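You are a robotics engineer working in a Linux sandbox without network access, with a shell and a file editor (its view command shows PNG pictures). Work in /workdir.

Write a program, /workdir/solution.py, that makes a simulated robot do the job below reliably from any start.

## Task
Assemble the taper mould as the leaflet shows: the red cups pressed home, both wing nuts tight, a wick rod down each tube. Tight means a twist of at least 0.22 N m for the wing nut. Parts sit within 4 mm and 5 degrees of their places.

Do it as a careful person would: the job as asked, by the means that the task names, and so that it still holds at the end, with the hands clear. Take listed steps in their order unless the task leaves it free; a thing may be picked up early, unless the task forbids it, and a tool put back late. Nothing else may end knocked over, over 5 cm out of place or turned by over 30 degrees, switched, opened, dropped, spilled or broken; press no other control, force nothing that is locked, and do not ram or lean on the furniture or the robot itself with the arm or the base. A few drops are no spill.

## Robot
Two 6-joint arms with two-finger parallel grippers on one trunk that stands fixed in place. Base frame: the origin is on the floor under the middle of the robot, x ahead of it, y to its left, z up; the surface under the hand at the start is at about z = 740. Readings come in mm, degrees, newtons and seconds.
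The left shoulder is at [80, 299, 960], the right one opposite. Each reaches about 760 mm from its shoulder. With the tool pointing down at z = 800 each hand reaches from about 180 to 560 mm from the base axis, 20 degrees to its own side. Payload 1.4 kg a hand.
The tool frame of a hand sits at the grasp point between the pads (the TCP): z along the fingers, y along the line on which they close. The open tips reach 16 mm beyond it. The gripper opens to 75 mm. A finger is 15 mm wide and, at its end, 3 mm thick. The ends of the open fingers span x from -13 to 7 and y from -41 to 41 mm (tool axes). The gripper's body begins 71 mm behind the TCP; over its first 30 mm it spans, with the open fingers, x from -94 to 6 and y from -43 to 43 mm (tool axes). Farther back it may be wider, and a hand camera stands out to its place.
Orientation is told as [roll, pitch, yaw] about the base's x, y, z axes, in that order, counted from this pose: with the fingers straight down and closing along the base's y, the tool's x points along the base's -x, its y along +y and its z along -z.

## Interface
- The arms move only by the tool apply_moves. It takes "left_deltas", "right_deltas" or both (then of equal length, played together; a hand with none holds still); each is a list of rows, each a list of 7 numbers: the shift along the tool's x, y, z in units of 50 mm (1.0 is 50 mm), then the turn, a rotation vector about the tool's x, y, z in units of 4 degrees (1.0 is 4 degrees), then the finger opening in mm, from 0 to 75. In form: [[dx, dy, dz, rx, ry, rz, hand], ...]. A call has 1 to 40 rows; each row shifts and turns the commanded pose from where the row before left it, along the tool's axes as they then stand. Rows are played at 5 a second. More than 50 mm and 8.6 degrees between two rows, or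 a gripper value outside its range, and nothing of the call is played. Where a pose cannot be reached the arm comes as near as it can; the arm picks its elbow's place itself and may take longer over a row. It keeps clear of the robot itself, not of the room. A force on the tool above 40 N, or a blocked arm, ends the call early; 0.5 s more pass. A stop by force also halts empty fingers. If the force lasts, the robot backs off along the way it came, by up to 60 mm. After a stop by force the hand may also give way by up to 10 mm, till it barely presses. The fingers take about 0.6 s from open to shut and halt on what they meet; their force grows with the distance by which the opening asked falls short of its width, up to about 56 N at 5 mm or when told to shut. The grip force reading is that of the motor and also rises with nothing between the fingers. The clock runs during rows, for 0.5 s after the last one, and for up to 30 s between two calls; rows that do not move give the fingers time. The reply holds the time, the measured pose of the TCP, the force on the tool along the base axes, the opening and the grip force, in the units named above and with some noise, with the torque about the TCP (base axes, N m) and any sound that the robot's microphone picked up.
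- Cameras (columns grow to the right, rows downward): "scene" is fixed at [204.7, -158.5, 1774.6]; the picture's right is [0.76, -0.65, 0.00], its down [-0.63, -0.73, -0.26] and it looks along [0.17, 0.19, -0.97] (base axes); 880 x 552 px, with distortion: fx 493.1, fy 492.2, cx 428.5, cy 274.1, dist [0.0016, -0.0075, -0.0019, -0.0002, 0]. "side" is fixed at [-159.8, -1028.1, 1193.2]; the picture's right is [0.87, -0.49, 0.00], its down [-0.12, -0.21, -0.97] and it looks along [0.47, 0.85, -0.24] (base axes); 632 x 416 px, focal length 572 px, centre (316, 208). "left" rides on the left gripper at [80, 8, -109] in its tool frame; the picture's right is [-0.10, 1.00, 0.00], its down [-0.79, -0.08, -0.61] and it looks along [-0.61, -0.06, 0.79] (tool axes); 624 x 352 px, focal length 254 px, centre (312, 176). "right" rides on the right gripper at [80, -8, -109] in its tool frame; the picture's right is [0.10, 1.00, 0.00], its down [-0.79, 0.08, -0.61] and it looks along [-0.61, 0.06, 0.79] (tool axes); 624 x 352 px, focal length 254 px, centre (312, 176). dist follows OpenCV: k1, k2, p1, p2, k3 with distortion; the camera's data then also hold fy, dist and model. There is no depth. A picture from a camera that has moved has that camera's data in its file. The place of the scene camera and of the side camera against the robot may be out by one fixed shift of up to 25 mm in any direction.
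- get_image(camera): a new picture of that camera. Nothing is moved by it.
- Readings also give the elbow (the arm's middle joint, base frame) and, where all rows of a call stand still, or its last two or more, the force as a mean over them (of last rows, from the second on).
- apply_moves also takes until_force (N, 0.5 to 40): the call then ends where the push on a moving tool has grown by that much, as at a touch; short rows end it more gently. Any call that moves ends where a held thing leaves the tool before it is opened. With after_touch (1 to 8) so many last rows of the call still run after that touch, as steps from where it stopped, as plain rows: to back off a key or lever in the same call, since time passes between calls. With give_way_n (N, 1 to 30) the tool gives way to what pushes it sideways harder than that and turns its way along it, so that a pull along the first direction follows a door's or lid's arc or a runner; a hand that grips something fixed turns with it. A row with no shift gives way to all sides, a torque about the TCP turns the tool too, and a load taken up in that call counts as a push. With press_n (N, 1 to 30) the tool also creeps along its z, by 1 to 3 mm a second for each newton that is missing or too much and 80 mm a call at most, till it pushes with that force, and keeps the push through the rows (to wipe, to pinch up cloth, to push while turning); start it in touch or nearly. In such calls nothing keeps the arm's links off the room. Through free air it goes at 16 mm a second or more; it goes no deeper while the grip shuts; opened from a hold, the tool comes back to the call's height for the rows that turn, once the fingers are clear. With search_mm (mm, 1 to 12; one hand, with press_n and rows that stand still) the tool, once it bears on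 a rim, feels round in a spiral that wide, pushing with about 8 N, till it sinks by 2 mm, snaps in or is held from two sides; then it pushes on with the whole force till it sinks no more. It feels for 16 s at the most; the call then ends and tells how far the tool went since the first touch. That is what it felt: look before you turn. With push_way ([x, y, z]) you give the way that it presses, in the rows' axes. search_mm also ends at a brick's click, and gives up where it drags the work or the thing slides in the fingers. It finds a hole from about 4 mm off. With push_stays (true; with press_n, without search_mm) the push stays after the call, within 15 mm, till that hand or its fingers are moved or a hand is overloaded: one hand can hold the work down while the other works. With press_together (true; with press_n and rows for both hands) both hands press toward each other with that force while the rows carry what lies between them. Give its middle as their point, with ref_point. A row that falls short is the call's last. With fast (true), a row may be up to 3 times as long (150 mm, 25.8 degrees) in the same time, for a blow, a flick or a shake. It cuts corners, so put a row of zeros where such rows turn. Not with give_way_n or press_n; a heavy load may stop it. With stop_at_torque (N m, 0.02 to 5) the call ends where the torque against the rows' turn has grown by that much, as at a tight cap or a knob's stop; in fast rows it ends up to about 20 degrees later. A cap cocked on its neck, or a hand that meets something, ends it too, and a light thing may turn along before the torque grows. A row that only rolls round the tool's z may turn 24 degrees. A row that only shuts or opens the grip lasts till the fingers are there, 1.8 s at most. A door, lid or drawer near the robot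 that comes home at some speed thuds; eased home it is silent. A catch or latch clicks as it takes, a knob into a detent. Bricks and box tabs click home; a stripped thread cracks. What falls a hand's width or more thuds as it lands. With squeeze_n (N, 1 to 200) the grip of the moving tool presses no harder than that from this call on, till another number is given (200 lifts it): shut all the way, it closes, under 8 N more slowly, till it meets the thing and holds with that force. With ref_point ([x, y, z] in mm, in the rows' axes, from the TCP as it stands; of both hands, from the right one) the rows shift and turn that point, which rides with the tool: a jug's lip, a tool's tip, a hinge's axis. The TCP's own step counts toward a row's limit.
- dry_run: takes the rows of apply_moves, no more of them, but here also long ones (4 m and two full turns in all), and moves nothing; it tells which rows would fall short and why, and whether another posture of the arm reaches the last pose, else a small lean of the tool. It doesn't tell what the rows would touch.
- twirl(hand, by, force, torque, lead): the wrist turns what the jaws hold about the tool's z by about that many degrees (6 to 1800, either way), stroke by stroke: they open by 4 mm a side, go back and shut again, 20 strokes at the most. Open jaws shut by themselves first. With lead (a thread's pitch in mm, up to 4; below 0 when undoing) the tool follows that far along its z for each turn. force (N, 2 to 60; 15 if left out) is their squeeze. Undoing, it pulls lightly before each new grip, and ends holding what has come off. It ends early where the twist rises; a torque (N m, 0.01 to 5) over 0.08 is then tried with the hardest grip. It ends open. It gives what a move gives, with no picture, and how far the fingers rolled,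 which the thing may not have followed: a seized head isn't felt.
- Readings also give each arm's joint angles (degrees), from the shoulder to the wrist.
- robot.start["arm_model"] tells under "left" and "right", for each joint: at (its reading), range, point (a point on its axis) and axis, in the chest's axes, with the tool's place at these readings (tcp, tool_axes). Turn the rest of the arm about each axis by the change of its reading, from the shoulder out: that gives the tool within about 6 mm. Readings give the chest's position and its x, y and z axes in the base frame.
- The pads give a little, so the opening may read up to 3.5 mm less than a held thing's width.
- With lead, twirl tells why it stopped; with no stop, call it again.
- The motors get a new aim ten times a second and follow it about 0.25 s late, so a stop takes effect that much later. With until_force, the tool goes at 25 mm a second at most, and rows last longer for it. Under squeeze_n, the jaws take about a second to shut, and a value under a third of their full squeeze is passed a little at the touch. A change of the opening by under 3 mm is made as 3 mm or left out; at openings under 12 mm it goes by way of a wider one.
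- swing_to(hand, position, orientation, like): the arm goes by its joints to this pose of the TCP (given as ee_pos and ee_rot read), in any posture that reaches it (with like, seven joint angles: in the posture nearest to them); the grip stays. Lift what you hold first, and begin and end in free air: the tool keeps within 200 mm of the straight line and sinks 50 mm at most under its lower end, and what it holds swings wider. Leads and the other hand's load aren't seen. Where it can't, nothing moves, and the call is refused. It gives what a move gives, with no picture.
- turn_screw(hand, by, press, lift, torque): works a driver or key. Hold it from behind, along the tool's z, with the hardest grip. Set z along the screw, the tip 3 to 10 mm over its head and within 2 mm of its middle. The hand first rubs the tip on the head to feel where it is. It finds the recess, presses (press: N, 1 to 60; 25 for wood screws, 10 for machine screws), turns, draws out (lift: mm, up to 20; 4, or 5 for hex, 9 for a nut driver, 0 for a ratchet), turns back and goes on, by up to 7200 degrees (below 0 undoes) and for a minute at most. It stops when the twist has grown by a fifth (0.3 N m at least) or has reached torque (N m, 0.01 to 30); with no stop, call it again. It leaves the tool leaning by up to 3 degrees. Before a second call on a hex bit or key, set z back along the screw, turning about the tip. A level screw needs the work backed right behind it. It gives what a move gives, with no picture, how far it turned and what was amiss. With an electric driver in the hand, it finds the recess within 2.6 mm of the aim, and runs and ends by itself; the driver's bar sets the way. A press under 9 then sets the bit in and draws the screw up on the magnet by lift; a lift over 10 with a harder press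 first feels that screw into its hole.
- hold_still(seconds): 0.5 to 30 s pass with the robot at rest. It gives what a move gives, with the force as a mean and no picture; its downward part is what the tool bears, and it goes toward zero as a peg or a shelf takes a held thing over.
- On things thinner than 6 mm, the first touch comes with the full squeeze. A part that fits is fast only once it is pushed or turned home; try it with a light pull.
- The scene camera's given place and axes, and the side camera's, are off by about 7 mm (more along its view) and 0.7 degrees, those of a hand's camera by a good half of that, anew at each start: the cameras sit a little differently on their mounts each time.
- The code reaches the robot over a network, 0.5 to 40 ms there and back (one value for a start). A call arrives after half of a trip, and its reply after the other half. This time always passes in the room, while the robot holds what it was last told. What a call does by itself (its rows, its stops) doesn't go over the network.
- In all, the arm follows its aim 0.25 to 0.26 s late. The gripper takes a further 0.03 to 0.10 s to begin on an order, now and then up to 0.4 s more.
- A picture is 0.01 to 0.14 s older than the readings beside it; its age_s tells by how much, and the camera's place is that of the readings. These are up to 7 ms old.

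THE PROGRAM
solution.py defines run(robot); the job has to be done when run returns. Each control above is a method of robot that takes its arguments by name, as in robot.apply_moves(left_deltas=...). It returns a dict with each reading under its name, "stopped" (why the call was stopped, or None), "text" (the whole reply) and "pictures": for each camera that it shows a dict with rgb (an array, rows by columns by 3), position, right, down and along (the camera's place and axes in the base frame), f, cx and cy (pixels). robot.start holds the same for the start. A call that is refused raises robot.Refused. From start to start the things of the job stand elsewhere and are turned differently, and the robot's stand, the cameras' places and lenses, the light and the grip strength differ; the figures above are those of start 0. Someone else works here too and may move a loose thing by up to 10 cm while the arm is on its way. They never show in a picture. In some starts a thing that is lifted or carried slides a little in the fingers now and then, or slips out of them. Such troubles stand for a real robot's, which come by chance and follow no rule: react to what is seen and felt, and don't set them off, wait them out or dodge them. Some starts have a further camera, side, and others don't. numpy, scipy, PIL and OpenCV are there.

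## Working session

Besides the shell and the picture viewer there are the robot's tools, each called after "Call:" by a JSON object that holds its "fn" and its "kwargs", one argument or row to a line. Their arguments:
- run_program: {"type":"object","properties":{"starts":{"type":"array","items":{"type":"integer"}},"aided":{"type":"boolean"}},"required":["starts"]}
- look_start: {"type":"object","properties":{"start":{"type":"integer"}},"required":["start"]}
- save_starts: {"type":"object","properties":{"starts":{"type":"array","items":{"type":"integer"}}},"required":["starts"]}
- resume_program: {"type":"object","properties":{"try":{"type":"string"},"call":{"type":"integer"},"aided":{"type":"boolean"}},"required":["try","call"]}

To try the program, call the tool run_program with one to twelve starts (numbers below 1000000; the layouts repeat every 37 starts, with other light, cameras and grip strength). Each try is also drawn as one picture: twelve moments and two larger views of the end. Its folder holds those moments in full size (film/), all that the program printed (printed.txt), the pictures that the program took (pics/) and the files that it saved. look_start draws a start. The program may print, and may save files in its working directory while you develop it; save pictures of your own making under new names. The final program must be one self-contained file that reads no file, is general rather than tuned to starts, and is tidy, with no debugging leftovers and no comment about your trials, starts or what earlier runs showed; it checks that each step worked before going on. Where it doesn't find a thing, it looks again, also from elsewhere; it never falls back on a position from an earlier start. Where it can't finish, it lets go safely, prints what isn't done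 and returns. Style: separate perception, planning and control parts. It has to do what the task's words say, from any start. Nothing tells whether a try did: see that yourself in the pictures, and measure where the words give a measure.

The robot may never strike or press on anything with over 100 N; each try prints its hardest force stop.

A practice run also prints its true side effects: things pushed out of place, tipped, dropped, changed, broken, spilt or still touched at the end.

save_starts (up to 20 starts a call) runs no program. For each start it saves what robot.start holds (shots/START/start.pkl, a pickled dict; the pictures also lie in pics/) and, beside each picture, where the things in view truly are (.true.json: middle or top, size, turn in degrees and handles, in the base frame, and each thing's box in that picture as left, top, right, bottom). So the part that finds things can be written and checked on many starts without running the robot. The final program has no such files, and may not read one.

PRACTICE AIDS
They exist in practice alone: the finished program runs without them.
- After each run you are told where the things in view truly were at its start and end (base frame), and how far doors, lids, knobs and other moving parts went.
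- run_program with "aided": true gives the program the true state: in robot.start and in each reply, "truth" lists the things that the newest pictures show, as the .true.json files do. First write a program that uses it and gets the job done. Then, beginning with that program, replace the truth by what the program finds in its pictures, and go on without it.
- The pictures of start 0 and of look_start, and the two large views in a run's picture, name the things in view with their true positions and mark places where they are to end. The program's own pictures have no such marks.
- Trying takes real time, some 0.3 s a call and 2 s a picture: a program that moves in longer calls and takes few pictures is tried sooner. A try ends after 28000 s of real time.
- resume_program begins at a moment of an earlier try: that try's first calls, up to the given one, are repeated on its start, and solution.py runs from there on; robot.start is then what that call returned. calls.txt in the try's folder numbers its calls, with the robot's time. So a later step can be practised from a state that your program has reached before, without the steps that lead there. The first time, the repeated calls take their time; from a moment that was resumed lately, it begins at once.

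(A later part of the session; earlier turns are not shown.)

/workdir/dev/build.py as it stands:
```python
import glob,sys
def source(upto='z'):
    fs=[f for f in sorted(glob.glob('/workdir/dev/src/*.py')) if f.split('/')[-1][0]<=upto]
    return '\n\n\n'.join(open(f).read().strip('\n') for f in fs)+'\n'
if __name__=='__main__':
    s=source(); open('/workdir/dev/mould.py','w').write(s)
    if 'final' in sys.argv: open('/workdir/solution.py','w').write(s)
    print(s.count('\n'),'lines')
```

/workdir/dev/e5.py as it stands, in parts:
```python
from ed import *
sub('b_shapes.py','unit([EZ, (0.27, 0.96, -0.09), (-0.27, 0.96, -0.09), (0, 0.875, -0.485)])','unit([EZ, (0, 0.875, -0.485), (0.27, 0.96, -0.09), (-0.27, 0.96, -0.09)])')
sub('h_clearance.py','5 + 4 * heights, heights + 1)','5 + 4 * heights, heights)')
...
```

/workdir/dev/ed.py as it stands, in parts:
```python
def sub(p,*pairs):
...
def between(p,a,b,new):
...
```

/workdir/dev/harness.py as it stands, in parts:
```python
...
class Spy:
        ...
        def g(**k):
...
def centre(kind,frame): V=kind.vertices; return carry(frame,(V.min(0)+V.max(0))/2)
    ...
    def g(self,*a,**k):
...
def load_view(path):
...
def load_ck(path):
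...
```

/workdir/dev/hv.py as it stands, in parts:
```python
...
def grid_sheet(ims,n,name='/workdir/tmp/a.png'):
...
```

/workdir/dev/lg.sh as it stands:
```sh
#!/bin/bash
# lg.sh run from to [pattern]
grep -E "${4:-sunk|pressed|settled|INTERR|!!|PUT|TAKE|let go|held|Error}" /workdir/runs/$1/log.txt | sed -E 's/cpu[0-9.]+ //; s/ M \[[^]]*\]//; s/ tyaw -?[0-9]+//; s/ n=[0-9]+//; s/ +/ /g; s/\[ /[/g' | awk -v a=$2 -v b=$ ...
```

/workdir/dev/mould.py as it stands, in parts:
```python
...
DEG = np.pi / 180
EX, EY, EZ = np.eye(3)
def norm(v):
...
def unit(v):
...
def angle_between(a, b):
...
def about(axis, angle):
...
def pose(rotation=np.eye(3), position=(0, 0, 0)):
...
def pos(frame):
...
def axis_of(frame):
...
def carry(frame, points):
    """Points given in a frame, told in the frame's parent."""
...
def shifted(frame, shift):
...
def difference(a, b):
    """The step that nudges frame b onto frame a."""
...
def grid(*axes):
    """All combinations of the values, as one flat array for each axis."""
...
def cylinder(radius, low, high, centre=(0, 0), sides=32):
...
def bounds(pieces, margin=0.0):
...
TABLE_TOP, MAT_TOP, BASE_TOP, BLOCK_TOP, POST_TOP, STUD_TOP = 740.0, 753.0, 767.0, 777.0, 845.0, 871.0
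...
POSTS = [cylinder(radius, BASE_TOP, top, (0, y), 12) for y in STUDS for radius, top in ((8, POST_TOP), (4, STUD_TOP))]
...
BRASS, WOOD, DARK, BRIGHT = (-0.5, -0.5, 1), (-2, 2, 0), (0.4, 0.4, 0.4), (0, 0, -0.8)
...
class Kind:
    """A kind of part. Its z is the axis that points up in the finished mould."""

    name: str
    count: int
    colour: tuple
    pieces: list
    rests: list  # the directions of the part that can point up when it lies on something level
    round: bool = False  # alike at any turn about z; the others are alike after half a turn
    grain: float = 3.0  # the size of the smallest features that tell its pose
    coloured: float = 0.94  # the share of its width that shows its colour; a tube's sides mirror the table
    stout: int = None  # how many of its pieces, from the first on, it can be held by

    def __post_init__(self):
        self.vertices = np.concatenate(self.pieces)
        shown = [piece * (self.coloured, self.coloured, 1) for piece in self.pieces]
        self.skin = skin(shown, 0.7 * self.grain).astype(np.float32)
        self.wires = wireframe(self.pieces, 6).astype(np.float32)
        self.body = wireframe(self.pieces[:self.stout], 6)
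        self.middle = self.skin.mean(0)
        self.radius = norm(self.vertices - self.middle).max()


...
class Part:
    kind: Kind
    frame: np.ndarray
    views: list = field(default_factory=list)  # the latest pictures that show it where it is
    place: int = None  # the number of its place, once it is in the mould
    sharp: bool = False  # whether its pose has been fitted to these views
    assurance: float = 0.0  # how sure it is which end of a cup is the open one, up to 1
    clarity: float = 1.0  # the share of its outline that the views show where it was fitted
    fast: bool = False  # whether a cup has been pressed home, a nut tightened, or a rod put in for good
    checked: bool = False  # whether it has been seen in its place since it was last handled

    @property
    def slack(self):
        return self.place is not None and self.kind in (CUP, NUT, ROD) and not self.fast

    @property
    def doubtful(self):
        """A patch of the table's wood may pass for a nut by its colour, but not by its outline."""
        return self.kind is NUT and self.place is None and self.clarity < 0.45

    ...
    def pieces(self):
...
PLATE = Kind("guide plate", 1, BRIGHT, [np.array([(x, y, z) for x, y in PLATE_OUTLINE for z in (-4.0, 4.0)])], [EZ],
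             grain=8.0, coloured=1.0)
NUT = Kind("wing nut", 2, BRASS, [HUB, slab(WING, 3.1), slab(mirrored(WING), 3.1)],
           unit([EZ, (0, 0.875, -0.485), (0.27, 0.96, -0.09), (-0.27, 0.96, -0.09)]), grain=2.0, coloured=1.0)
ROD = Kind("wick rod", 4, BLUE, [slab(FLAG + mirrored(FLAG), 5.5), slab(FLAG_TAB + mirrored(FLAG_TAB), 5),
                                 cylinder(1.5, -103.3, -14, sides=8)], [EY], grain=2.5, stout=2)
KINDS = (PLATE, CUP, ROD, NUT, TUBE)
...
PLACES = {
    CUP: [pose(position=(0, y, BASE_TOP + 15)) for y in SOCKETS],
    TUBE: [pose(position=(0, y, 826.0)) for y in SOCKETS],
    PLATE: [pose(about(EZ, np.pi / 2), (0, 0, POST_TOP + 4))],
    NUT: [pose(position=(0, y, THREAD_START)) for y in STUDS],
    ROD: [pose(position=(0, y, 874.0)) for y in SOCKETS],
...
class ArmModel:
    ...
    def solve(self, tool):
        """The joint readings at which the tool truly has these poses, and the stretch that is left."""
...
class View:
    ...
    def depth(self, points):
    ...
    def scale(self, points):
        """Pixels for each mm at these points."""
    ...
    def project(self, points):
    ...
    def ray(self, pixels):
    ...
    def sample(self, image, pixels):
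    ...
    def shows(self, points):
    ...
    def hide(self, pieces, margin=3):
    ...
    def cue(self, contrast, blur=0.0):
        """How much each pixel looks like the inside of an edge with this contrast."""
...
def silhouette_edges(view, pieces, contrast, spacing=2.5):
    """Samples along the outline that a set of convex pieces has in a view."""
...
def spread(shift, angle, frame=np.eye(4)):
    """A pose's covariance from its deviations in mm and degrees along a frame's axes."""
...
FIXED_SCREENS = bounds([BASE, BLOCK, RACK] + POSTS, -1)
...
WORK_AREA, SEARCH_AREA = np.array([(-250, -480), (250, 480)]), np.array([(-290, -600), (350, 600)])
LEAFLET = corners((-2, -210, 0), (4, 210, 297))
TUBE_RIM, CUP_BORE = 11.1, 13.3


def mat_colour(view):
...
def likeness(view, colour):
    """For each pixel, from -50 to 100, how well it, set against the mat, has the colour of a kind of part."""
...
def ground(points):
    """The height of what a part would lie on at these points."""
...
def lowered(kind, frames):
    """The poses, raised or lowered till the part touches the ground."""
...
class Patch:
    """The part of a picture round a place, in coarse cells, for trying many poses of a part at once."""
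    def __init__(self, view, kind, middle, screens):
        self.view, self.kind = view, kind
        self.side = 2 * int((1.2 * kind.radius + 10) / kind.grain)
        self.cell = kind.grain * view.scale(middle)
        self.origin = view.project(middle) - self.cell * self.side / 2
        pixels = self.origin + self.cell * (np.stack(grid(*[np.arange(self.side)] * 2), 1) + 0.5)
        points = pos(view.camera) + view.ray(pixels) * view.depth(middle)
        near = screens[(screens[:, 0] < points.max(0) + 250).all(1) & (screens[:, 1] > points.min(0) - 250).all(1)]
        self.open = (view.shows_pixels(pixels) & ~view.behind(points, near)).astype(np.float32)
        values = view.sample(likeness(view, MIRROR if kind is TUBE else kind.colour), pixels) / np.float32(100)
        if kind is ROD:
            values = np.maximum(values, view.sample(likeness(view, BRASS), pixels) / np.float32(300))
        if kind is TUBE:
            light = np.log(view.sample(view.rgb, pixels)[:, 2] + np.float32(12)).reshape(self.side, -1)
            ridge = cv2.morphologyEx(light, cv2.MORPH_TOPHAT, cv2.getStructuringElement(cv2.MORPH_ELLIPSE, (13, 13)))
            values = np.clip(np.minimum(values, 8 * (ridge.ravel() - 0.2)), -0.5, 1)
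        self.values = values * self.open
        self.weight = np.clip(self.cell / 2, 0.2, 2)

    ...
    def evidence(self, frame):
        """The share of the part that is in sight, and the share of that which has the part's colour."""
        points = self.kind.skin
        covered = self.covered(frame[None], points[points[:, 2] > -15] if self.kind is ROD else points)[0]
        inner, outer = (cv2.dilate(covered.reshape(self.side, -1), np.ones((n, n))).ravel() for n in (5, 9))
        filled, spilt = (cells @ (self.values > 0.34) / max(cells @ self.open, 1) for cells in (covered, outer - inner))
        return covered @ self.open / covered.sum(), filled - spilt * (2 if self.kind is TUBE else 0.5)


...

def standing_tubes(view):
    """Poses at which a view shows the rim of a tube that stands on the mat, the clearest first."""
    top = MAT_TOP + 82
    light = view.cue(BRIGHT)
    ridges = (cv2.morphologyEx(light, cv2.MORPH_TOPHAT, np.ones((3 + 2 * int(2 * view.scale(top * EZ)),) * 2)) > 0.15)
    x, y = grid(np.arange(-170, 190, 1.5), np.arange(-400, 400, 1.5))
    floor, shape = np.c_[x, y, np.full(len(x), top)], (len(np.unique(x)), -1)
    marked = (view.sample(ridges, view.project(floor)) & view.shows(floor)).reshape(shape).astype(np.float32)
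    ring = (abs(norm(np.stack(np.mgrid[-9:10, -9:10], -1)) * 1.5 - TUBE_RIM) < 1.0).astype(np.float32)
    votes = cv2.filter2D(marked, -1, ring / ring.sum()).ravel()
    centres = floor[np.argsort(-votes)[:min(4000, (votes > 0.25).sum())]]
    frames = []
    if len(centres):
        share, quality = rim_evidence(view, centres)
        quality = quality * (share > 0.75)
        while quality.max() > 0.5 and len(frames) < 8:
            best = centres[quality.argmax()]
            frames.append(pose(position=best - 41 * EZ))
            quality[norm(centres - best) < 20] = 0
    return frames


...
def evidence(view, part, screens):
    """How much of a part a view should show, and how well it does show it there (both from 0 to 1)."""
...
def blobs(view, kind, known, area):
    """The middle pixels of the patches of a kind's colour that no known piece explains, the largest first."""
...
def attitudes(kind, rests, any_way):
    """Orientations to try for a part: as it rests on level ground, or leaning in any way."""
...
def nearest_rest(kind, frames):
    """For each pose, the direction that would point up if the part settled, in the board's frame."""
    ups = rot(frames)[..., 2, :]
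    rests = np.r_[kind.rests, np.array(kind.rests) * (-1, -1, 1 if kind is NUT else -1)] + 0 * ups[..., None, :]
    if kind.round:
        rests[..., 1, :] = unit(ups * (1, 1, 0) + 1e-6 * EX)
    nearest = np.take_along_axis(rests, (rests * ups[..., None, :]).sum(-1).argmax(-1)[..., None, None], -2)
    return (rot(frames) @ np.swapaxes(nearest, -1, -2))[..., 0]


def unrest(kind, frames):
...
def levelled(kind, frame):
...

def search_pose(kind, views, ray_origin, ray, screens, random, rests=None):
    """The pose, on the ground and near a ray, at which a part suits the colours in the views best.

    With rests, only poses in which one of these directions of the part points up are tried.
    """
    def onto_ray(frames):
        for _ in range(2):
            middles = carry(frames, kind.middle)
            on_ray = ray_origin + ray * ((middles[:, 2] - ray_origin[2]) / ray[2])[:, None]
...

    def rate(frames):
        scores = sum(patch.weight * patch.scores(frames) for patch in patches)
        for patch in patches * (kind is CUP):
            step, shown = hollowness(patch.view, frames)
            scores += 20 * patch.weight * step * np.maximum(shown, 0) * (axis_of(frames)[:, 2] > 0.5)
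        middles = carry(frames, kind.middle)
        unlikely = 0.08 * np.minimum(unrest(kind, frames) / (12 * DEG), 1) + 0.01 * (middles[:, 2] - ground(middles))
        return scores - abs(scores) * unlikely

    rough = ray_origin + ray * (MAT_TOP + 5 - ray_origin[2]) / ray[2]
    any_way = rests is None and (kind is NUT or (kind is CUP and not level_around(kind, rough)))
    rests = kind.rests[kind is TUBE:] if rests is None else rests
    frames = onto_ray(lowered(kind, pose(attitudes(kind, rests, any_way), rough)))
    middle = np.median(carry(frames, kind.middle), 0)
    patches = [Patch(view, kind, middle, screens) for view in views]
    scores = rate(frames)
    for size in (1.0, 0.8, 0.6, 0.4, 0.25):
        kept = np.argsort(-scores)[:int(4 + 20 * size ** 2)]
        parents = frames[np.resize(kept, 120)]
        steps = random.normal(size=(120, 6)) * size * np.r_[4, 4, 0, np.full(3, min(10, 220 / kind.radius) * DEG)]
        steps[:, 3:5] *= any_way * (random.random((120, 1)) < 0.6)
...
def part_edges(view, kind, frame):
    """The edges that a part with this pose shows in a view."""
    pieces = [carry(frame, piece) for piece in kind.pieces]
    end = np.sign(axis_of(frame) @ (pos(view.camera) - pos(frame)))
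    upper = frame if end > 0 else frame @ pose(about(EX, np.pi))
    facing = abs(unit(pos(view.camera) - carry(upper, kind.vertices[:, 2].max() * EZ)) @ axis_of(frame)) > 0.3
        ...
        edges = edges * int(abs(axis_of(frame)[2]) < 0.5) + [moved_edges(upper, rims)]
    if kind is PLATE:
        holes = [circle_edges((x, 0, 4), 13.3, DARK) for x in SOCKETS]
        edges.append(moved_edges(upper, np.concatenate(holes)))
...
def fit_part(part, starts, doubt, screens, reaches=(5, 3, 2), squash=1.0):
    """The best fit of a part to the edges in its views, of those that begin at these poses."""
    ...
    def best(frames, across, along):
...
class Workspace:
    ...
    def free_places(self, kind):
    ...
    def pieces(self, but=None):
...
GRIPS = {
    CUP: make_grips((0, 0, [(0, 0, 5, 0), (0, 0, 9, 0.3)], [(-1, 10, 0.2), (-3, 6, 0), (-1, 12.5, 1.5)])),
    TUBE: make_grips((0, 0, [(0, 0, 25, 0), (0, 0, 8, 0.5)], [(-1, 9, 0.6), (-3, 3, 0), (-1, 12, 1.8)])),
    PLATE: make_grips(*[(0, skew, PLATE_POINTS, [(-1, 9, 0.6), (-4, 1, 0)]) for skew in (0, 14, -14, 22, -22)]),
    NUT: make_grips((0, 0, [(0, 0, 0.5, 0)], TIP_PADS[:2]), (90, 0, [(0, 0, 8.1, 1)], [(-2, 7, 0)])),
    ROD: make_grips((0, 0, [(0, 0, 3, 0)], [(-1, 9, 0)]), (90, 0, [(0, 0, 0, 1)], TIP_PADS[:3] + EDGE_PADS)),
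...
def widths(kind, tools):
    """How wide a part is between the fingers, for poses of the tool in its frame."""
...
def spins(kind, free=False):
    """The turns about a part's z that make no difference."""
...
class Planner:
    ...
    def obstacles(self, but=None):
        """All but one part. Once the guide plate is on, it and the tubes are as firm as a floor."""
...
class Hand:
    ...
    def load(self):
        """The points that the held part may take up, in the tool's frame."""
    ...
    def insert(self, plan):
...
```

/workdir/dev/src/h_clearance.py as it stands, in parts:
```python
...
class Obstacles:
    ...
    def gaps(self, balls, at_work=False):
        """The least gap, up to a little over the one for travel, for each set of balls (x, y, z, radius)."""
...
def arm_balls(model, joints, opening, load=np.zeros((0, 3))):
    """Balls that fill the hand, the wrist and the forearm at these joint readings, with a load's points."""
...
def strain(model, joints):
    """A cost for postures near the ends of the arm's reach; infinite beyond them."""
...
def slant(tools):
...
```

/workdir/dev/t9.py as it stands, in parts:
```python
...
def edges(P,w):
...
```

View /workdir/tmp/a.png

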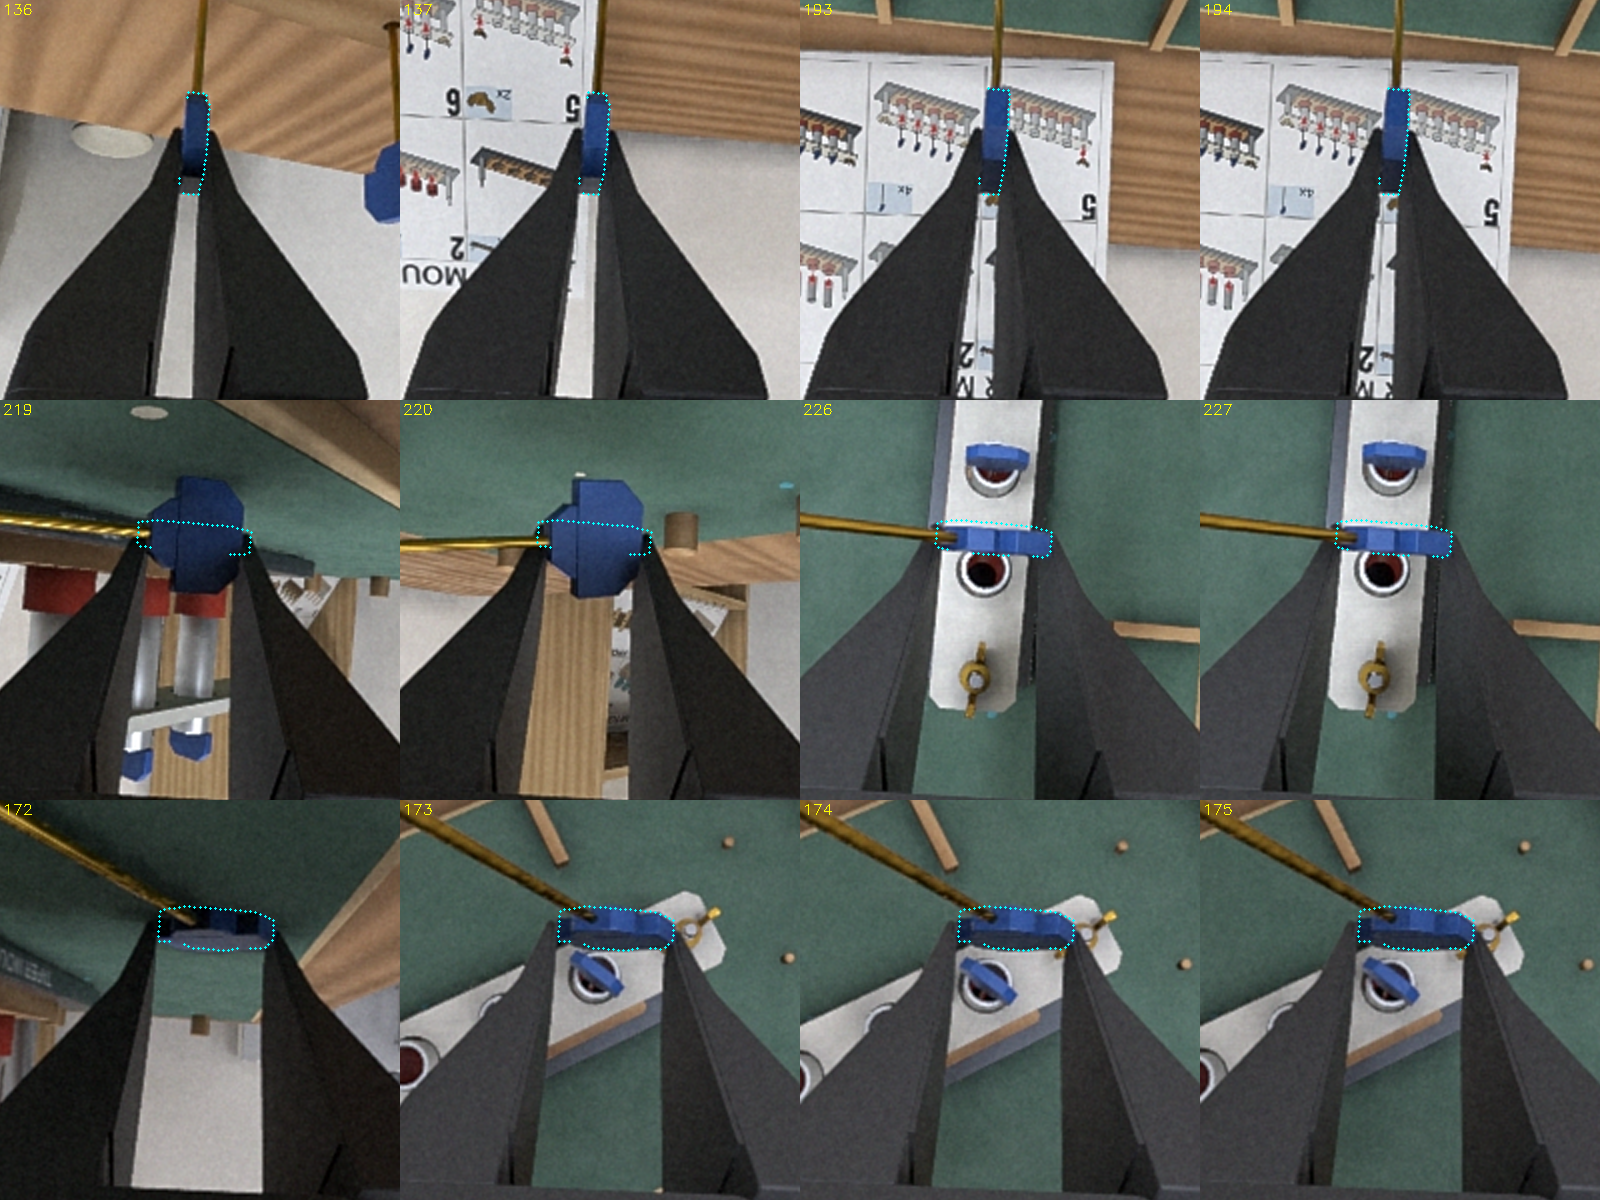

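```bash
cd /workdir/dev; grep -h "cost inf" ../runs/02[56]_*/log.txt | wc -l; for r in ../runs/02[56]_*; do awk -v r=${r##*/} '/TAKE/{t=$0} /PUT.*cost (inf|[3-9][0-9]\.)/{gsub(/ +/," ",t); sub(/err.*cost/,"cost",t); x=$0; gsub(/ +/," ",x); sub(/cpu[0-9.]+/,"",x); print r, t, "=>", x}' $r/log.txt; done | cut -c1-190 | head -40; ls ../runs/026_start135/ck | sort -n | awk '$1+0>640 && $1+0<670' | tr '\n' ' '
```

```text
7
025_start113  707 1606 TAKE right rod [ 115. -320.6 810. ] tilt 1 cost 2.1 slant 30 open 36 =>  718 1626 PUT 0 cost inf  [ 0. -78. 874.] slant 30
025_start145  559 1284 TAKE left rod [ -96.6 -318.2 809.3] tilt 1 cost 4.2 slant 52 open 29 =>  576 1311 PUT 3 cost inf  [ 0. 78. 874.] slant 52
026_start112  711 1618 TAKE right rod [ 115.2 -319. 808.6] tilt 0 cost 3.0 slant 30 open 41 =>  723 1637 PUT 0 cost inf  [ 0. -78. 874.] slant 30
026_start113 1004 2474 TAKE right rod [-40.8 237. 755.8] tilt 90 cost 9.0 slant 45 open 46 => 1014 2490 PUT 0 cost 34.3  [ 0. -78. 874.] slant 39
026_start124  759 1734 TAKE right rod [ -25.9 -320.6 809.1] tilt 0 cost 3.8 slant 45 open 29 =>  773 1755 PUT 3 cost inf  [ 0. 78. 874.] slant 45
026_start124  806 1839 TAKE right rod [-105.3 129.2 755.8] tilt 90 cost 17.3 slant 53 open 46 =>  817 1858 PUT 3 cost inf  [ 0. 78. 874.] slant 34
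026_start124  833 1882 TAKE right rod [-96.5 53.7 756. ] tilt 90 cost 17.3 slant 53 open 46 =>  845 1900 PUT 1w cost 45.6  [ 0. -26. 874.] slant 37
026_start124  938 2079 TAKE right rod [ 115.6 -319. 809.9] tilt 0 cost 3.6 slant 37 open 41 =>  949 2099 PUT 0 cost 33.3  [ 0. -78. 874.] slant 37
026_start135  650 1573 TAKE left rod [ -95.4 -318.5 809.9] tilt 0 cost 4.0 slant 45 open 36 =>  664 1599 PUT 3 cost inf  [ 0. 78. 874.] slant 45
026_start135 1468 3748 TAKE left rod [ 0. 26. 827.7] tilt 0 cost 0.9 slant 23 open 29 => 1501 3845 PUT 2 cost inf  [ 0. 26. 874.] slant 31
026_start136  476 1059 TAKE right nut [ -52.2 -256.3 759.6] tilt 113 cost 24.0 slant 36 open 53 =>  487 1078 PUT Nonew cost 52.9  [-16.7 210.4 762.3] slant 46
648.pkl 664.pkl 
```

```bash
cd /workdir/dev; cat > t44.py <<'EOF'
from harness import *
for a in sys.argv[1:]:
    run,n=a.split(':'); job,c,base=load_ck(f'/workdir/runs/{run}/ck/{n}.pkl'); P=job.planner; W=job.workspace
    h=[h for h in job.hands.values() if h.part][0]; side=h.arm.side; m=h.arm.model; g=h.grip
    ob=P.obstacles(but=h.part); place=W.free_places(ROD)[-1]
    G=GRIPS[ROD].tools; i=np.argmin(norm(difference(G,g)*[1,1,1,50,50,50]))
    print(a,side,'grip',pos(g),'ideal',pos(G[i]),'d',difference(g,G[i])/[1,1,1,DEG,DEG,DEG])
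    for name,gg in (('actual',g),('ideal',G[i])):
      for goal in PLACES[ROD][place]@spins(ROD):
        t=goal@gg; J=m.solve(shifted(t,np.array([0,.4,1])[:,None]*103*EZ))[0]
        op=widths(ROD,gg)+10
        if np.isfinite(strain(m,J[0])) or 1: print('  ',name,'slant %.1f'%(slant(t)/DEG),'strain',strain(m,J),'pitch',J[:,3]/DEG,'gaps',ob.gaps(arm_balls(m,J,op),at_work=True), 'opening %.1f'%op)
EOF
OMP_NUM_THREADS=1 python3 t44.py 026_start135:664 026_start124:773 026_start112:723 025_start113:718 025_start145:576; sed -n 20,64p src/h_clearance.py
```

```text
026_start135:664 left grip [-7.5  0.   4.8] ideal [-7.1  0.   8.7] d [-0.4  0.  -3.8  0.   0.3  0. ]
   actual slant 44.7 strain [0. 0. 0.] pitch [-72.6 -63.7 -50.1] gaps [-8.1 15.  15. ] opening 15.5
   actual slant 44.7 strain [inf inf inf] pitch [55.8 59.6 65. ] gaps [15. 15. 15.] opening 15.5
   ideal slant 45.0 strain [0. 0. 0.] pitch [-72.2 -63.2 -49.6] gaps [ 7.3 15.  15. ] opening 15.5
   ideal slant 45.0 strain [inf inf inf] pitch [56.4 60.2 65.6] gaps [15. 15. 15.] opening 15.5
026_start124:773 right grip [-5.7  0.   2. ] ideal [-7.1  0.   8.7] d [ 1.4  0.  -6.6  0.  -0.1  0. ]
   actual slant 45.1 strain [0.  0.  0.1] pitch [-47.8 -39.6 -24.4] gaps [-11.6  15.   15. ] opening 15.5
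   actual slant 45.1 strain [inf inf inf] pitch [50.2 53.6 58.4] gaps [-22.1   6.6  15. ] opening 15.5
   ideal slant 45.0 strain [0.  0.  0.2] pitch [-46.5 -38.1 -22.4] gaps [ 7.3 15.  15. ] opening 15.5
   ideal slant 45.0 strain [inf inf inf] pitch [50.7 54.  58.8] gaps [-18.   11.3  15. ] opening 15.5
026_start112:723 right grip [-5.   0.   7.3] ideal [-5.4  0.  10.3] d [ 0.4  0.  -3.   0.   0.1  0. ]
   actual slant 29.9 strain [0. 0. 0.] pitch [-41.4 -32.8 -17.6] gaps [-3.8 15.  15. ] opening 15.5
   actual slant 29.9 strain [inf inf inf] pitch [38.9 42.8 48.2] gaps [15. 15. 15.] opening 15.5
   ideal slant 30.0 strain [0. 0. 0.] pitch [-41.  -32.3 -16.9] gaps [ 8.2 15.  15. ] opening 15.5
   ideal slant 30.0 strain [inf inf inf] pitch [39.3 43.1 48.4] gaps [15. 15. 15.] opening 15.5
025_start113:718 right grip [-5.7  0.   8.5] ideal [-5.4  0.  10.3] d [-0.3  0.  -1.8  0.   0.   0. ]
   actual slant 30.0 strain [0. 0. 0.] pitch [-46.9 -38.2 -24.5] gaps [ 1.1 15.  15. ] opening 15.5
   actual slant 30.0 strain [inf inf inf] pitch [44.  48.2 54. ] gaps [-10.2  15.   15. ] opening 15.5
   ideal slant 30.0 strain [0. 0. 0.] pitch [-46.5 -37.8 -24.1] gaps [ 8.4 15.  15. ] opening 15.5
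   ideal slant 30.0 strain [inf inf inf] pitch [44.2 48.4 54.2] gaps [-6.8 15.  15. ] opening 15.5
025_start145:576 left grip [-8.7  0.   5.5] ideal [-7.7  0.   7.7] d [-0.9  0.  -2.2  0.   0.3  0. ]
   actual slant 52.2 strain [0. 0. 0.] pitch [-85.6 -76.2 -62.3] gaps [-1.2 15.  15. ] opening 15.5
   actual slant 52.2 strain [inf inf inf] pitch [61.1 64.8 70.1] gaps [ 5.  14.1 15. ] opening 15.5
   ideal slant 52.5 strain [0. 0. 0.] pitch [-85.6 -76.3 -62.4] gaps [ 7.7 15.  15. ] opening 15.5
   ideal slant 52.5 strain [inf inf inf] pitch [61.5 65.2 70.5] gaps [ 3.9 13.  15. ] opening 15.5

    def gaps(self, balls, at_work=False):
        """The least gap, up to a little over the one for travel, for each set of balls (x, y, z, radius)."""
        flat, far = balls.reshape(-1, 4).astype(np.float32), TRAVEL_GAP + 1
        gaps = np.full(len(flat), far, np.float32)
        lows, highs = (np.ascontiguousarray(flat[:, :3].T + sign * (flat[:, 3] + far)) for sign in (-1, 1))
        low_most, high_most = lows.min(1, initial=np.inf), highs.max(1, initial=-np.inf)
        for low, high, planes, is_floor in self.pieces:
            if (low < high_most).all() and (high > low_most).all():
                near = np.flatnonzero((lows[2] < high[2]) & (lows[1] < high[1]) & (highs[1] > low[1]))
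                near = near[(lows[0, near] < high[0]) & (highs[0, near] > low[0])]
                heights = (planes[:, :3] @ flat[near, :3].T + planes[:, 3:]).max(0) - flat[near, 3]
                if is_floor and at_work:
                    heights = np.where(flat[near, 3] < FINGERTIP_BALL, 5 + 4 * heights, heights)
                gaps[near] = np.minimum(gaps[near], heights)
        return gaps.reshape(balls.shape[:-1]).min(-1)


def hand_balls():
    """Balls that fill the shut hand, and for each the side to which it moves as the hand opens."""
    levels, balls = np.array(FINGER_LEVELS[::-1]), []
    for z in (14.7, 10, 4, -3, -11, -21, -33, -47, -62):
        back, radius = np.interp(z, levels[:, 0], levels[:, 1]), np.interp(z, levels[:, 0], levels[:, 2]) / 2
        for x in np.linspace(back + radius, FINGER_FRONT - radius, int((FINGER_FRONT - back) / (2 * radius + 4)) + 2):
            balls += [(x, side * radius, z, radius + 0.02 * (14.7 - z), side) for side in (1, -1)]
    balls += [(x, y, -84, 19, 0) for x in (-80, -56, -32, -8) for y in (-29, 0, 29)]
    balls += [(-44, 0, z, 36, 0) for z in (-115, -145)] + [(x, 0, -117, 12, 0) for x in (5, 25, 45, 65)]
    return np.array(balls + [(87, y, -119, 24, 0) for y in (-6, 6)])


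HAND_BALLS = hand_balls()


def arm_balls(model, joints, opening, load=np.zeros((0, 3))):
    """Balls that fill the hand, the wrist and the forearm at these joint readings, with a load's points."""
    points, axes, tool = chain(joints + model.joint_errors(joints, 0.0))
    hand = HAND_BALLS[:, :3] + np.asarray(opening)[..., None, None] / 2 * HAND_BALLS[:, 4:] * EY
    elbow, pitch, lean = points[..., 2, :], points[..., 3, :], points[..., 4, :]
    links = [lean, lean + 60 * axes[..., 4, :], pitch, 0.75 * pitch + 0.25 * elbow, 0.5 * pitch + 0.5 * elbow]
    centres = np.concatenate([carry(tool, hand), np.stack(links, -2), carry(tool, load)], -2)
    radii = np.r_[HAND_BALLS[:, 3], 40, 40, 42, 36, 36, np.zeros(len(load))]
    return np.concatenate([carry(model.shoulder(), centres), radii[:, None] + 0 * centres[..., :1]], -1)


def strain(model, joints):
```

```bash
cd /workdir/dev; for r in ../runs/02[56]_*; do awk -v r=${r##*/} '/TAKE/{k=$5; st=($0~/tilt [01] /); s=""} /settled/{split($0,a,/[][]/); s=a[2]} /sunk/{if(k=="rod"&&st){split($0,a,/[][]/); split(a[2],b," "); split(s,c," "); printf "%s/%s ", c[3], b[3]; k=""}} END{printf "(%s) ", substr(r,3,1) substr(r,10)}' $r/log.txt; done; echo; W=200 ./lg.sh 026_start124 759 773 'settled|sunk|took|look|revised'
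```

```text
-4.7/1.7 -0.7/1.5 -2.1/3.4 -1.3/2. (5111) (5112) 0.1/1.4 -3.6/3.9 -0.2/1.4 -1.6/2.2 -2.4/-0.2 (5113) (5114) -0.8/1.4 -1.1/1.4 -2./2.5 2.2/3.1 (5117) (5118) (5119) (5122) (5124) 4.4/7.3 -1.1/0.3 2.2/-0.3 -2.8/1.9 -3.2/2. -4.7/3.4 (5127) 3.1/-1.4 -1.2/3.4 -2.1/1.8 -3.6/3.3 1.3/3.1 (5145) 1./0.9 -0.5/1.8 0./2.5 -3.4/3.2 (5146) 0.2/2.6 -0.5/1.3 1.8/-0.8 -0.8/1.9 -0.7/-1.7 (6112) -1.1/2.1 0.6/1.1 -0.4/0.7 0.6/3.1 (6113) 0.4/2.1 0.2/4.1 0.1/2.7 -0./1.8 -1./1.4 -2.2/2.5 (6114) -1.6/2.1 -0.8/0.6 -2.5/4.7 -3.6/3. (6115) 1.2/0.7 0.4/1.3 0.5/1. -1.2/2.3 (6116) 4.2/3.2 -2.1/1.5 -2.7/1.7 -0.4/3.4 1./3.3 (6118) (6119) -6.9/-6. -0.8/2.5 0.6/5.2 0.8/0.4 1.4/0.5 (6124) 1.7/-3.1 -0.5/2.5 -0.4/-0.8 -0.7/0.1 1.4/-0.8 2./2.2 -3.6/3.3 0.6/1.8 1./1.7 (6135) -1.1/1.5 -1.2/1.4 -0.2/3. -0.3/1.6 (6136) (6143) 1.6/-0.2 -4.2/2.5 1./2.8 0.8/1.6 0.1/2.9 (6144) 
 761 1738 look156 r 7/23 s0 m[0. 0. 0.]
 761 1738 revised rod [-26.5 -320.8 809.7] tilt 0 err [-0.5 -0.8 -0.3] ttilt 1
 766 1741 revised rod [-26.5 -320.8 809.7] tilt 0 err [-0.5 -0.8 -0.3] ttilt 1
 769 1748 settled [3.2 1.1 -6.9] tcp [-25.4 -313. 873.8] sl 45 F [-0.8 -1.6 0. ] w 29.4 g 0
 770 1750 sunk [5.7 1.3 -6. ] tcp [-22.9 -312.7 857.7] sl 45 F [-0.7 -0.7 0.7] w 29.4 g 0
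 771 1753 took tcp [-26.9 -315. 858. ] sl 45 F [-0.5 -0.3 -0.1] w 5.7 g 19
 772 1753 look157 r 21/56 s1 m[0. 0. 0.] hf 26/33 s0 d[0.2 0.1 0.2 0.4 0.7 -0.2] held rod [-25. -320.4 809.7] tilt 1 err [0. 0.6 -1.3] ttilt 1
```

```bash
cd /workdir/dev; cp -r src src_026; python3 - <<'EOF'
from ed import *
sub('b_shapes',
"""    stout: int = None  # how many of its pieces, from the first on, it can be held by""",
"""    stout: int = None  # how many of its pieces, from the first on, are more than a wire""",
"""        shown = [piece * (self.coloured, self.coloured, 1) for piece in self.pieces]""",
"""        shown = [piece * (self.coloured, self.coloured, 1) for piece in self.pieces[:self.stout]]""",
"""        self.radius = norm(self.vertices - self.middle).max()""",
"""        self.radius = norm(self.body - self.middle).max()""",
"""    checked: bool = False  # whether it has been seen in its place since it was last handled
""",
"""    checked: bool = False  # whether it has been seen in its place since it was last handled
    doubts: int = 0  # how many looks in a row have shown it there, but not as it should sit
""",
"""cylinder(1.5, -103.3, -14, sides=8)], [EY], grain=2.5, stout=2)""",
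"""cylinder(1.5, -103.3, -14, sides=8)], unit([EY, (1, 0, 0.14)]), grain=2.0, stout=2)""")
sub('f_parts',
"""TUBE_RIM, CUP_BORE = 11.1, 13.3
""","""TUBE_RIM, CUP_BORE = 11.1, 13.3
WIRE = np.outer(np.arange(-18, -102, -3.0), EZ)
""",
"""        if kind is ROD:
            values = np.maximum(values, view.sample(likeness(view, BRASS), pixels) / np.float32(300))
""","",
"""        points = self.kind.skin
        covered = self.covered(frame[None], points[points[:, 2] > -15] if self.kind is ROD else points)[0]
""","""        covered = self.covered(frame[None], self.kind.skin)[0]
""",
"""def standing_tubes(view):""",
'''def wire_evidence(view, frames):
    """For poses of a rod: how many mm of its wire are in sight, and along how many a thin brass line shows."""
    points, brass = carry(frames, WIRE), view.cue(BRASS, 0.7)
    pixels, scales = view.project(points), view.scale(points)
    steps = np.gradient(pixels, axis=-2)
    across = unit(steps[..., ::-1] * (1, -1) + 1e-9) * (2 * scales + 2)[..., None]
    left, middle, right = (view.sample(brass, pixels + side * across) for side in (-1, 0, 1))
    lengths = norm(steps) / scales * view.shows(points)
    return lengths.sum(-1), (lengths * np.clip((middle - np.maximum(left, right)) / 0.15, 0, 1)).sum(-1)


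def standing_tubes(view):''',
"""np.array(kind.rests) * (-1, -1, 1 if kind is NUT else -1)] + 0 * ups[..., None, :]""",
"""np.array(kind.rests) * (-1, -1, 1 if kind in (NUT, ROD) else -1)]
    rests = rests + 0 * ups[..., None, :]""")
between('f_parts','def search_pose(','    def rate(frames):','''def onto_ray(kind, rotations, eye, ray):
    """The poses with these orientations in which a part touches the ground and has its middle on a ray."""
    frames = lowered(kind, pose(rotations, eye + ray * (MAT_TOP + 5 - eye[2]) / ray[2]))
    for _ in range(2):
        middles = carry(frames, kind.middle)
        frames = lowered(kind, shifted(frames, eye + ray * ((middles[:, 2] - eye[2]) / ray[2])[:, None] - middles))
    return frames


def search_rod(views, eye, ray, screens):
    """The pose of a fallen rod with its flag on a ray. The wire tells which way it lies or leans."""
    def rate_wires(frames):
        findings = [wire_evidence(view, frames) for view in views]
        return sum(patch.weight * (found - 0.3 * sought) for patch, (sought, found) in zip(patches, findings))

    def rate(frames):
        scores = rate_wires(frames) + sum(patch.weight * patch.scores(frames) for patch in patches) / 2
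        airborne = [(points[..., 2] - ground(points)).min(-1) for points in (carry(frames, ROD.body), carry(frames, WIRE))]
        return scores - abs(scores) * 0.02 * np.clip(np.sum(airborne, 0) - 3, 0, 10)

    def rods(yaw, tilt, spin):
        return onto_ray(ROD, about(EZ, yaw * DEG) @ about(EX, tilt * DEG) @ about(EZ, spin * DEG), eye, ray)

    patches = [Patch(view, ROD, pos(rods(*np.array([[0], [90], [0]]))[0]), screens) for view in views]
    angles = np.stack(grid(np.arange(0, 360, 2.0), np.arange(66, 140, 4.0), (0, 90)))
    angles = angles[:, np.argsort(-rate_wires(rods(*angles)))[:60]]
    for steps in (grid([0], [0], range(0, 180, 30)), grid((-1, 0, 1), (-2, 0, 2), (-15, 0, 15))):
        angles = (angles[:, :, None] + np.array(steps)[:, None]).reshape(3, -1)
        angles = angles[:, np.argsort(-rate(rods(*angles)))[:12]]
    return rods(*angles)[0]


def search_pose(kind, views, eye, ray, screens, random, rests=None):
    """The pose, on the ground and near a ray, at which a part suits the colours in the views best.

    With rests, only poses in which one of these directions of the part points up are tried.
    """
''')
sub('f_parts',
"""    rough = ray_origin + ray * (MAT_TOP + 5 - ray_origin[2]) / ray[2]
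""","""    if kind is ROD:
        return search_rod(views, eye, ray, screens)
    rough = eye + ray * (MAT_TOP + 5 - eye[2]) / ray[2]
""",
"""    frames = onto_ray(lowered(kind, pose(attitudes(kind, rests, any_way), rough)))""",
"""    frames = onto_ray(kind, attitudes(kind, rests, any_way), eye, ray)""",
"""    if kind is PLATE:
        holes =""","""    if kind is ROD and axis_of(frame)[2] < 0.9:
        edges.append(silhouette_edges(view, pieces[2:], BRASS, 5.0))
    if kind is PLATE:
        holes =""")
EOF
cat ed.py | head -30; python3 build.py; cat > t45.py <<'EOF'
"""fallen rods in saved views: t45.py run:from:to ..."""
from harness import *
from hv import grid_sheet
import glob
ims=[]
for a in sys.argv[1:]:
    run,*ns=a.split(':')
    for n in ns:
        V=[load_view(f'/workdir/runs/{run}/views/{int(m):03d}.pkl') for m in n.split('+')]; w=V[0]
        T=[t for t in w.truth if t[0] is ROD and t[3]>30]
        known=[carry(f,p) for k,f,pl in w.parts if not(k is ROD and axis_of(f)[2]<.9) for p in k.pieces]
        for v in V: v.hide([carry(f,p) for k,f,pl in w.parts if pl is not None for p in k.pieces],1)
        scr=np.r_[FIXED_SCREENS,bounds(known,-1)]
        for px in blobs(w,ROD,known+POSTS,WORK_AREA)[:1]:
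            t0=time.time(); f=search_pose(ROD,V,pos(w.camera),w.ray(px),scr,None); t1=time.time()-t0
            p=Part(ROD,f,V); ev=evidence(w,p,scr)
            if unrest(ROD,f)<5*DEG: f=lowered(ROD,levelled(ROD,f))
            fit=fit_part(p,[f],spread((2,2,1.5),4),scr); g=fit.frame; c=centre(ROD,g)
            print(run,n,'%.1fs'%t1,'ev %.2f %.2f'%ev,'wire %.0f %.0f'%wire_evidence(w,g),f'fit {fit.found}/{fit.sought}',c,'tilt %.0f'%(p.tilt/DEG),'%.0f'%(angle_between(axis_of(g),EZ)/DEG),'spin %.0f'%(np.arcsin(abs(g[2,0]))/DEG),[(c-t[1],t[3]) for t in T])
            s=2; im=cv2.resize(w.rgb,None,fx=s,fy=s,interpolation=cv2.INTER_CUBIC)
            for q in ((w.project(part_edges(w,ROD,g)[:,0])+.5)*s).astype(int): cv2.circle(im,tuple(q.tolist()),1,(0,255,255),-1)
            x,y=((w.project(c)+w.project(pos(g)))/2*s).astype(int); im=cv2.copyMakeBorder(im,400,400,400,400,0)[y+250:y+550,x+250:x+550].copy(); cv2.putText(im,n,(2,14),0,.5,(255,255,0)); ims.append(im)
grid_sheet(ims,5)
EOF
python3 - <<'EOF'
import sys; sys.path.insert(0,'/workdir/dev')
from harness import *
import glob
for run in ['026_start113','026_start135','026_start124','026_start112','025_start127','025_start145','025_start113']:
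    L=[]
    for f in sorted(glob.glob(f'/workdir/runs/{run}/views/*.pkl'))[110:]:
        w=pickle.load(open(f,'rb'))
        T=[t for t in w.truth if t[0] is ROD and t[3]>30 and t[1][2]<800]
        if T and not w.hold and (w.depth(T[0][1])<330) and (abs(w.project(T[0][1])-w.centre)<w.size/2).all(): L.append(f[-7:-4])
    print(run,len(L),' '.join(L))
EOF
```

```text
def sub(p,*pairs):
    p=p if '/' in p else '/workdir/dev/src/'+p.replace('.py','')+'.py'
    s=open(p).read()
    for a,b in zip(pairs[::2],pairs[1::2]):
        assert s.count(a)>=1,(p,a); s=s.replace(a,b,1)
    open(p,'w').write(s)
def between(p,a,b,new):
    p=p if '/' in p else '/workdir/dev/src/'+p.replace('.py','')+'.py'
    s=open(p).read(); i=s.index(a); j=len(s) if b is None else s.index(b,i+1); open(p,'w').write(s[:i]+new+s[j:])
2779 lines
026_start113 25 152 153 154 155 156 157 158 198 200 201 202 204 205 207 208 209 210 211 212 213 214 215 216 218 224
026_start135 51 140 142 145 155 156 157 158 159 160 161 162 163 164 165 169 171 176 178 181 182 185 197 198 209 210 211 213 217 219 220 227 228 238 240 242 245 252 253 284 286 288 293 315 318 323 330 349 350 368 370 371
026_start124 9 159 160 162 165 166 169 170 171 172
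026_start112 3 160 161 162
025_start127 0 
025_start145 0 
025_start113 16 165 166 167 168 169 170 171 172 173 174 175 176 177 178 179 180
```

```bash
cd /workdir/dev; OMP_NUM_THREADS=1 python3 t45.py 026_start113:152:153:198:202:208:216+215:224 026_start135:140:142:155:156+155:159+155:163:169:213:242:284 026_start124:159:165:170 026_start112:160 025_start113:165:170:175:180 | sed 's/array//g; s/ \+/ /g'
```

```text
026_start113 152 0.4s ev 1.00 0.81 wire 23 6 fit 41/55 [ -86.1 -105.6 761.4] tilt 82 81 spin 81 [(([-0.1, 0.4, -0.6]), 82)]
026_start113 153 0.3s ev 1.00 0.94 wire 84 84 fit 54/60 [ -86.3 -106.6 761.8] tilt 82 81 spin 81 [(([-0.3, -0.6, -0.2]), 82)]
026_start113 198 0.3s ev 1.00 0.94 wire 81 81 fit 112/123 [ -85.3 -105.8 761.1] tilt 82 82 spin 81 [(([ 0.7, 0.2, -0.9]), 82)]
026_start113 202 0.3s ev 0.84 0.69 wire 0 0 fit 13/17 [-81.2 -97.7 762.5] tilt 82 82 spin 82 [(([4.8, 8.3, 0.5]), 82)]
026_start113 208 0.3s ev 1.00 0.76 wire 37 30 fit 61/71 [ -85.7 -105.6 764.1] tilt 82 84 spin 84 [(([0.3, 0.4, 2.1]), 82)]
026_start113 216+215 0.4s ev 1.00 0.97 wire 79 79 fit 128/149 [ -85.9 -106.2 762.3] tilt 82 82 spin 82 [(([ 0.1, -0.2, 0.3]), 82)]
026_start113 224 0.3s ev 1.00 0.85 wire 87 87 fit 97/166 [-51.8 149. 762.7] tilt 96 96 spin 0 [(([ 0.2, -1. , -0.3]), 97)]
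026_start135 140 0.3s ev 0.99 0.94 wire 49 47 fit 76/85 [-104.3 -140.9 756.2] tilt 90 90 spin 0 [(([-0.3, 0.1, 0.2]), 90)]
026_start135 142 0.3s ev 1.00 0.74 wire 84 84 fit 120/139 [-102.6 -139.4 755.8] tilt 88 89 spin 0 [(([ 1.4, 1.6, -0.2]), 90)]
026_start135 155 0.3s ev 1.00 0.98 wire 61 59 fit 70/98 [ -18.9 -110.5 779.1] tilt 112 114 spin 0 [(([-0.9, 0.5, 0.1]), 114)]
026_start135 156+155 0.4s ev 1.00 0.96 wire 32 29 fit 126/171 [ -18.6 -110.5 778.6] tilt 112 114 spin 1 [(([-0.6, 0.5, -0.4]), 114)]
026_start135 159+155 0.4s ev 1.00 0.97 wire 37 36 fit 109/143 [ -17.9 -110.8 777.8] tilt 114 113 spin 1 [(([ 0.1, 0.2, -1.2]), 114)]
026_start135 163 0.4s ev 1.00 0.96 wire 70 56 fit 51/79 [ -19. -111.9 778.1] tilt 106 106 spin 27 [(([-1. , -0.9, -0.9]), 114)]
026_start135 169 0.3s ev 1.00 0.96 wire 50 50 fit 64/85 [-97.7 -69.6 756. ] tilt 90 90 spin 0 [(([0.3, 0.4, 0. ]), 90)]
026_start135 242 0.3s ev 1.00 0.97 wire 77 77 fit 53/63 [ -90.6 -234.7 755.9] tilt 90 90 spin 1 [(([ 0.4, 0.3, -0.1]), 90)]
026_start135 284 0.3s ev 1.00 0.98 wire 100 100 fit 72/90 [-158.1 -162.3 757.3] tilt 90 91 spin 1 [(([0.9, 0.7, 1.3]), 90)]
026_start124 159 0.3s ev 1.00 0.95 wire 67 67 fit 72/82 [-125. -124.1 755.6] tilt 90 88 spin 1 [(([ 0. , -0.1, -0.4]), 90)]
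026_start124 165 0.3s ev 1.00 0.93 wire 34 33 fit 74/81 [-105.4 128.2 756.6] tilt 90 90 spin 0 [(([-0.4, -0.8, 0.6]), 90)]
026_start124 170 0.3s ev 1.00 0.83 wire 16 10 fit 53/63 [-96. 50.8 757.5] tilt 92 91 spin 0 [(([-0. , -3.2, 1.5]), 90)]
026_start112 160 0.2s ev 1.00 0.93 wire 37 36 fit 73/81 [-111. -56.4 756.7] tilt 92 90 spin 0 [(([-1. , 0.6, 0.7]), 90)]
025_start113 165 0.3s ev 1.00 0.89 wire 94 94 fit 76/88 [-204.2 -245.5 750. ] tilt 82 84 spin 1 [(([7.8, 2.5, 7. ]), 90)]
025_start113 170 0.3s ev 1.00 0.95 wire 90 90 fit 110/126 [-211.9 -248.4 742.2] tilt 90 91 spin 1 [(([ 0.1, -0.4, -0.8]), 90)]
025_start113 175 0.3s ev 1.00 0.91 wire 46 45 fit 63/80 [-211.6 -247.8 744. ] tilt 88 89 spin 12 [(([0.4, 0.2, 1. ]), 90)]
025_start113 180 0.3s ev 1.00 0.95 wire 41 41 fit 73/79 [-212.7 -248.4 743. ] tilt 90 90 spin 0 [(([-0.7, -0.4, -0. ]), 90)]
```

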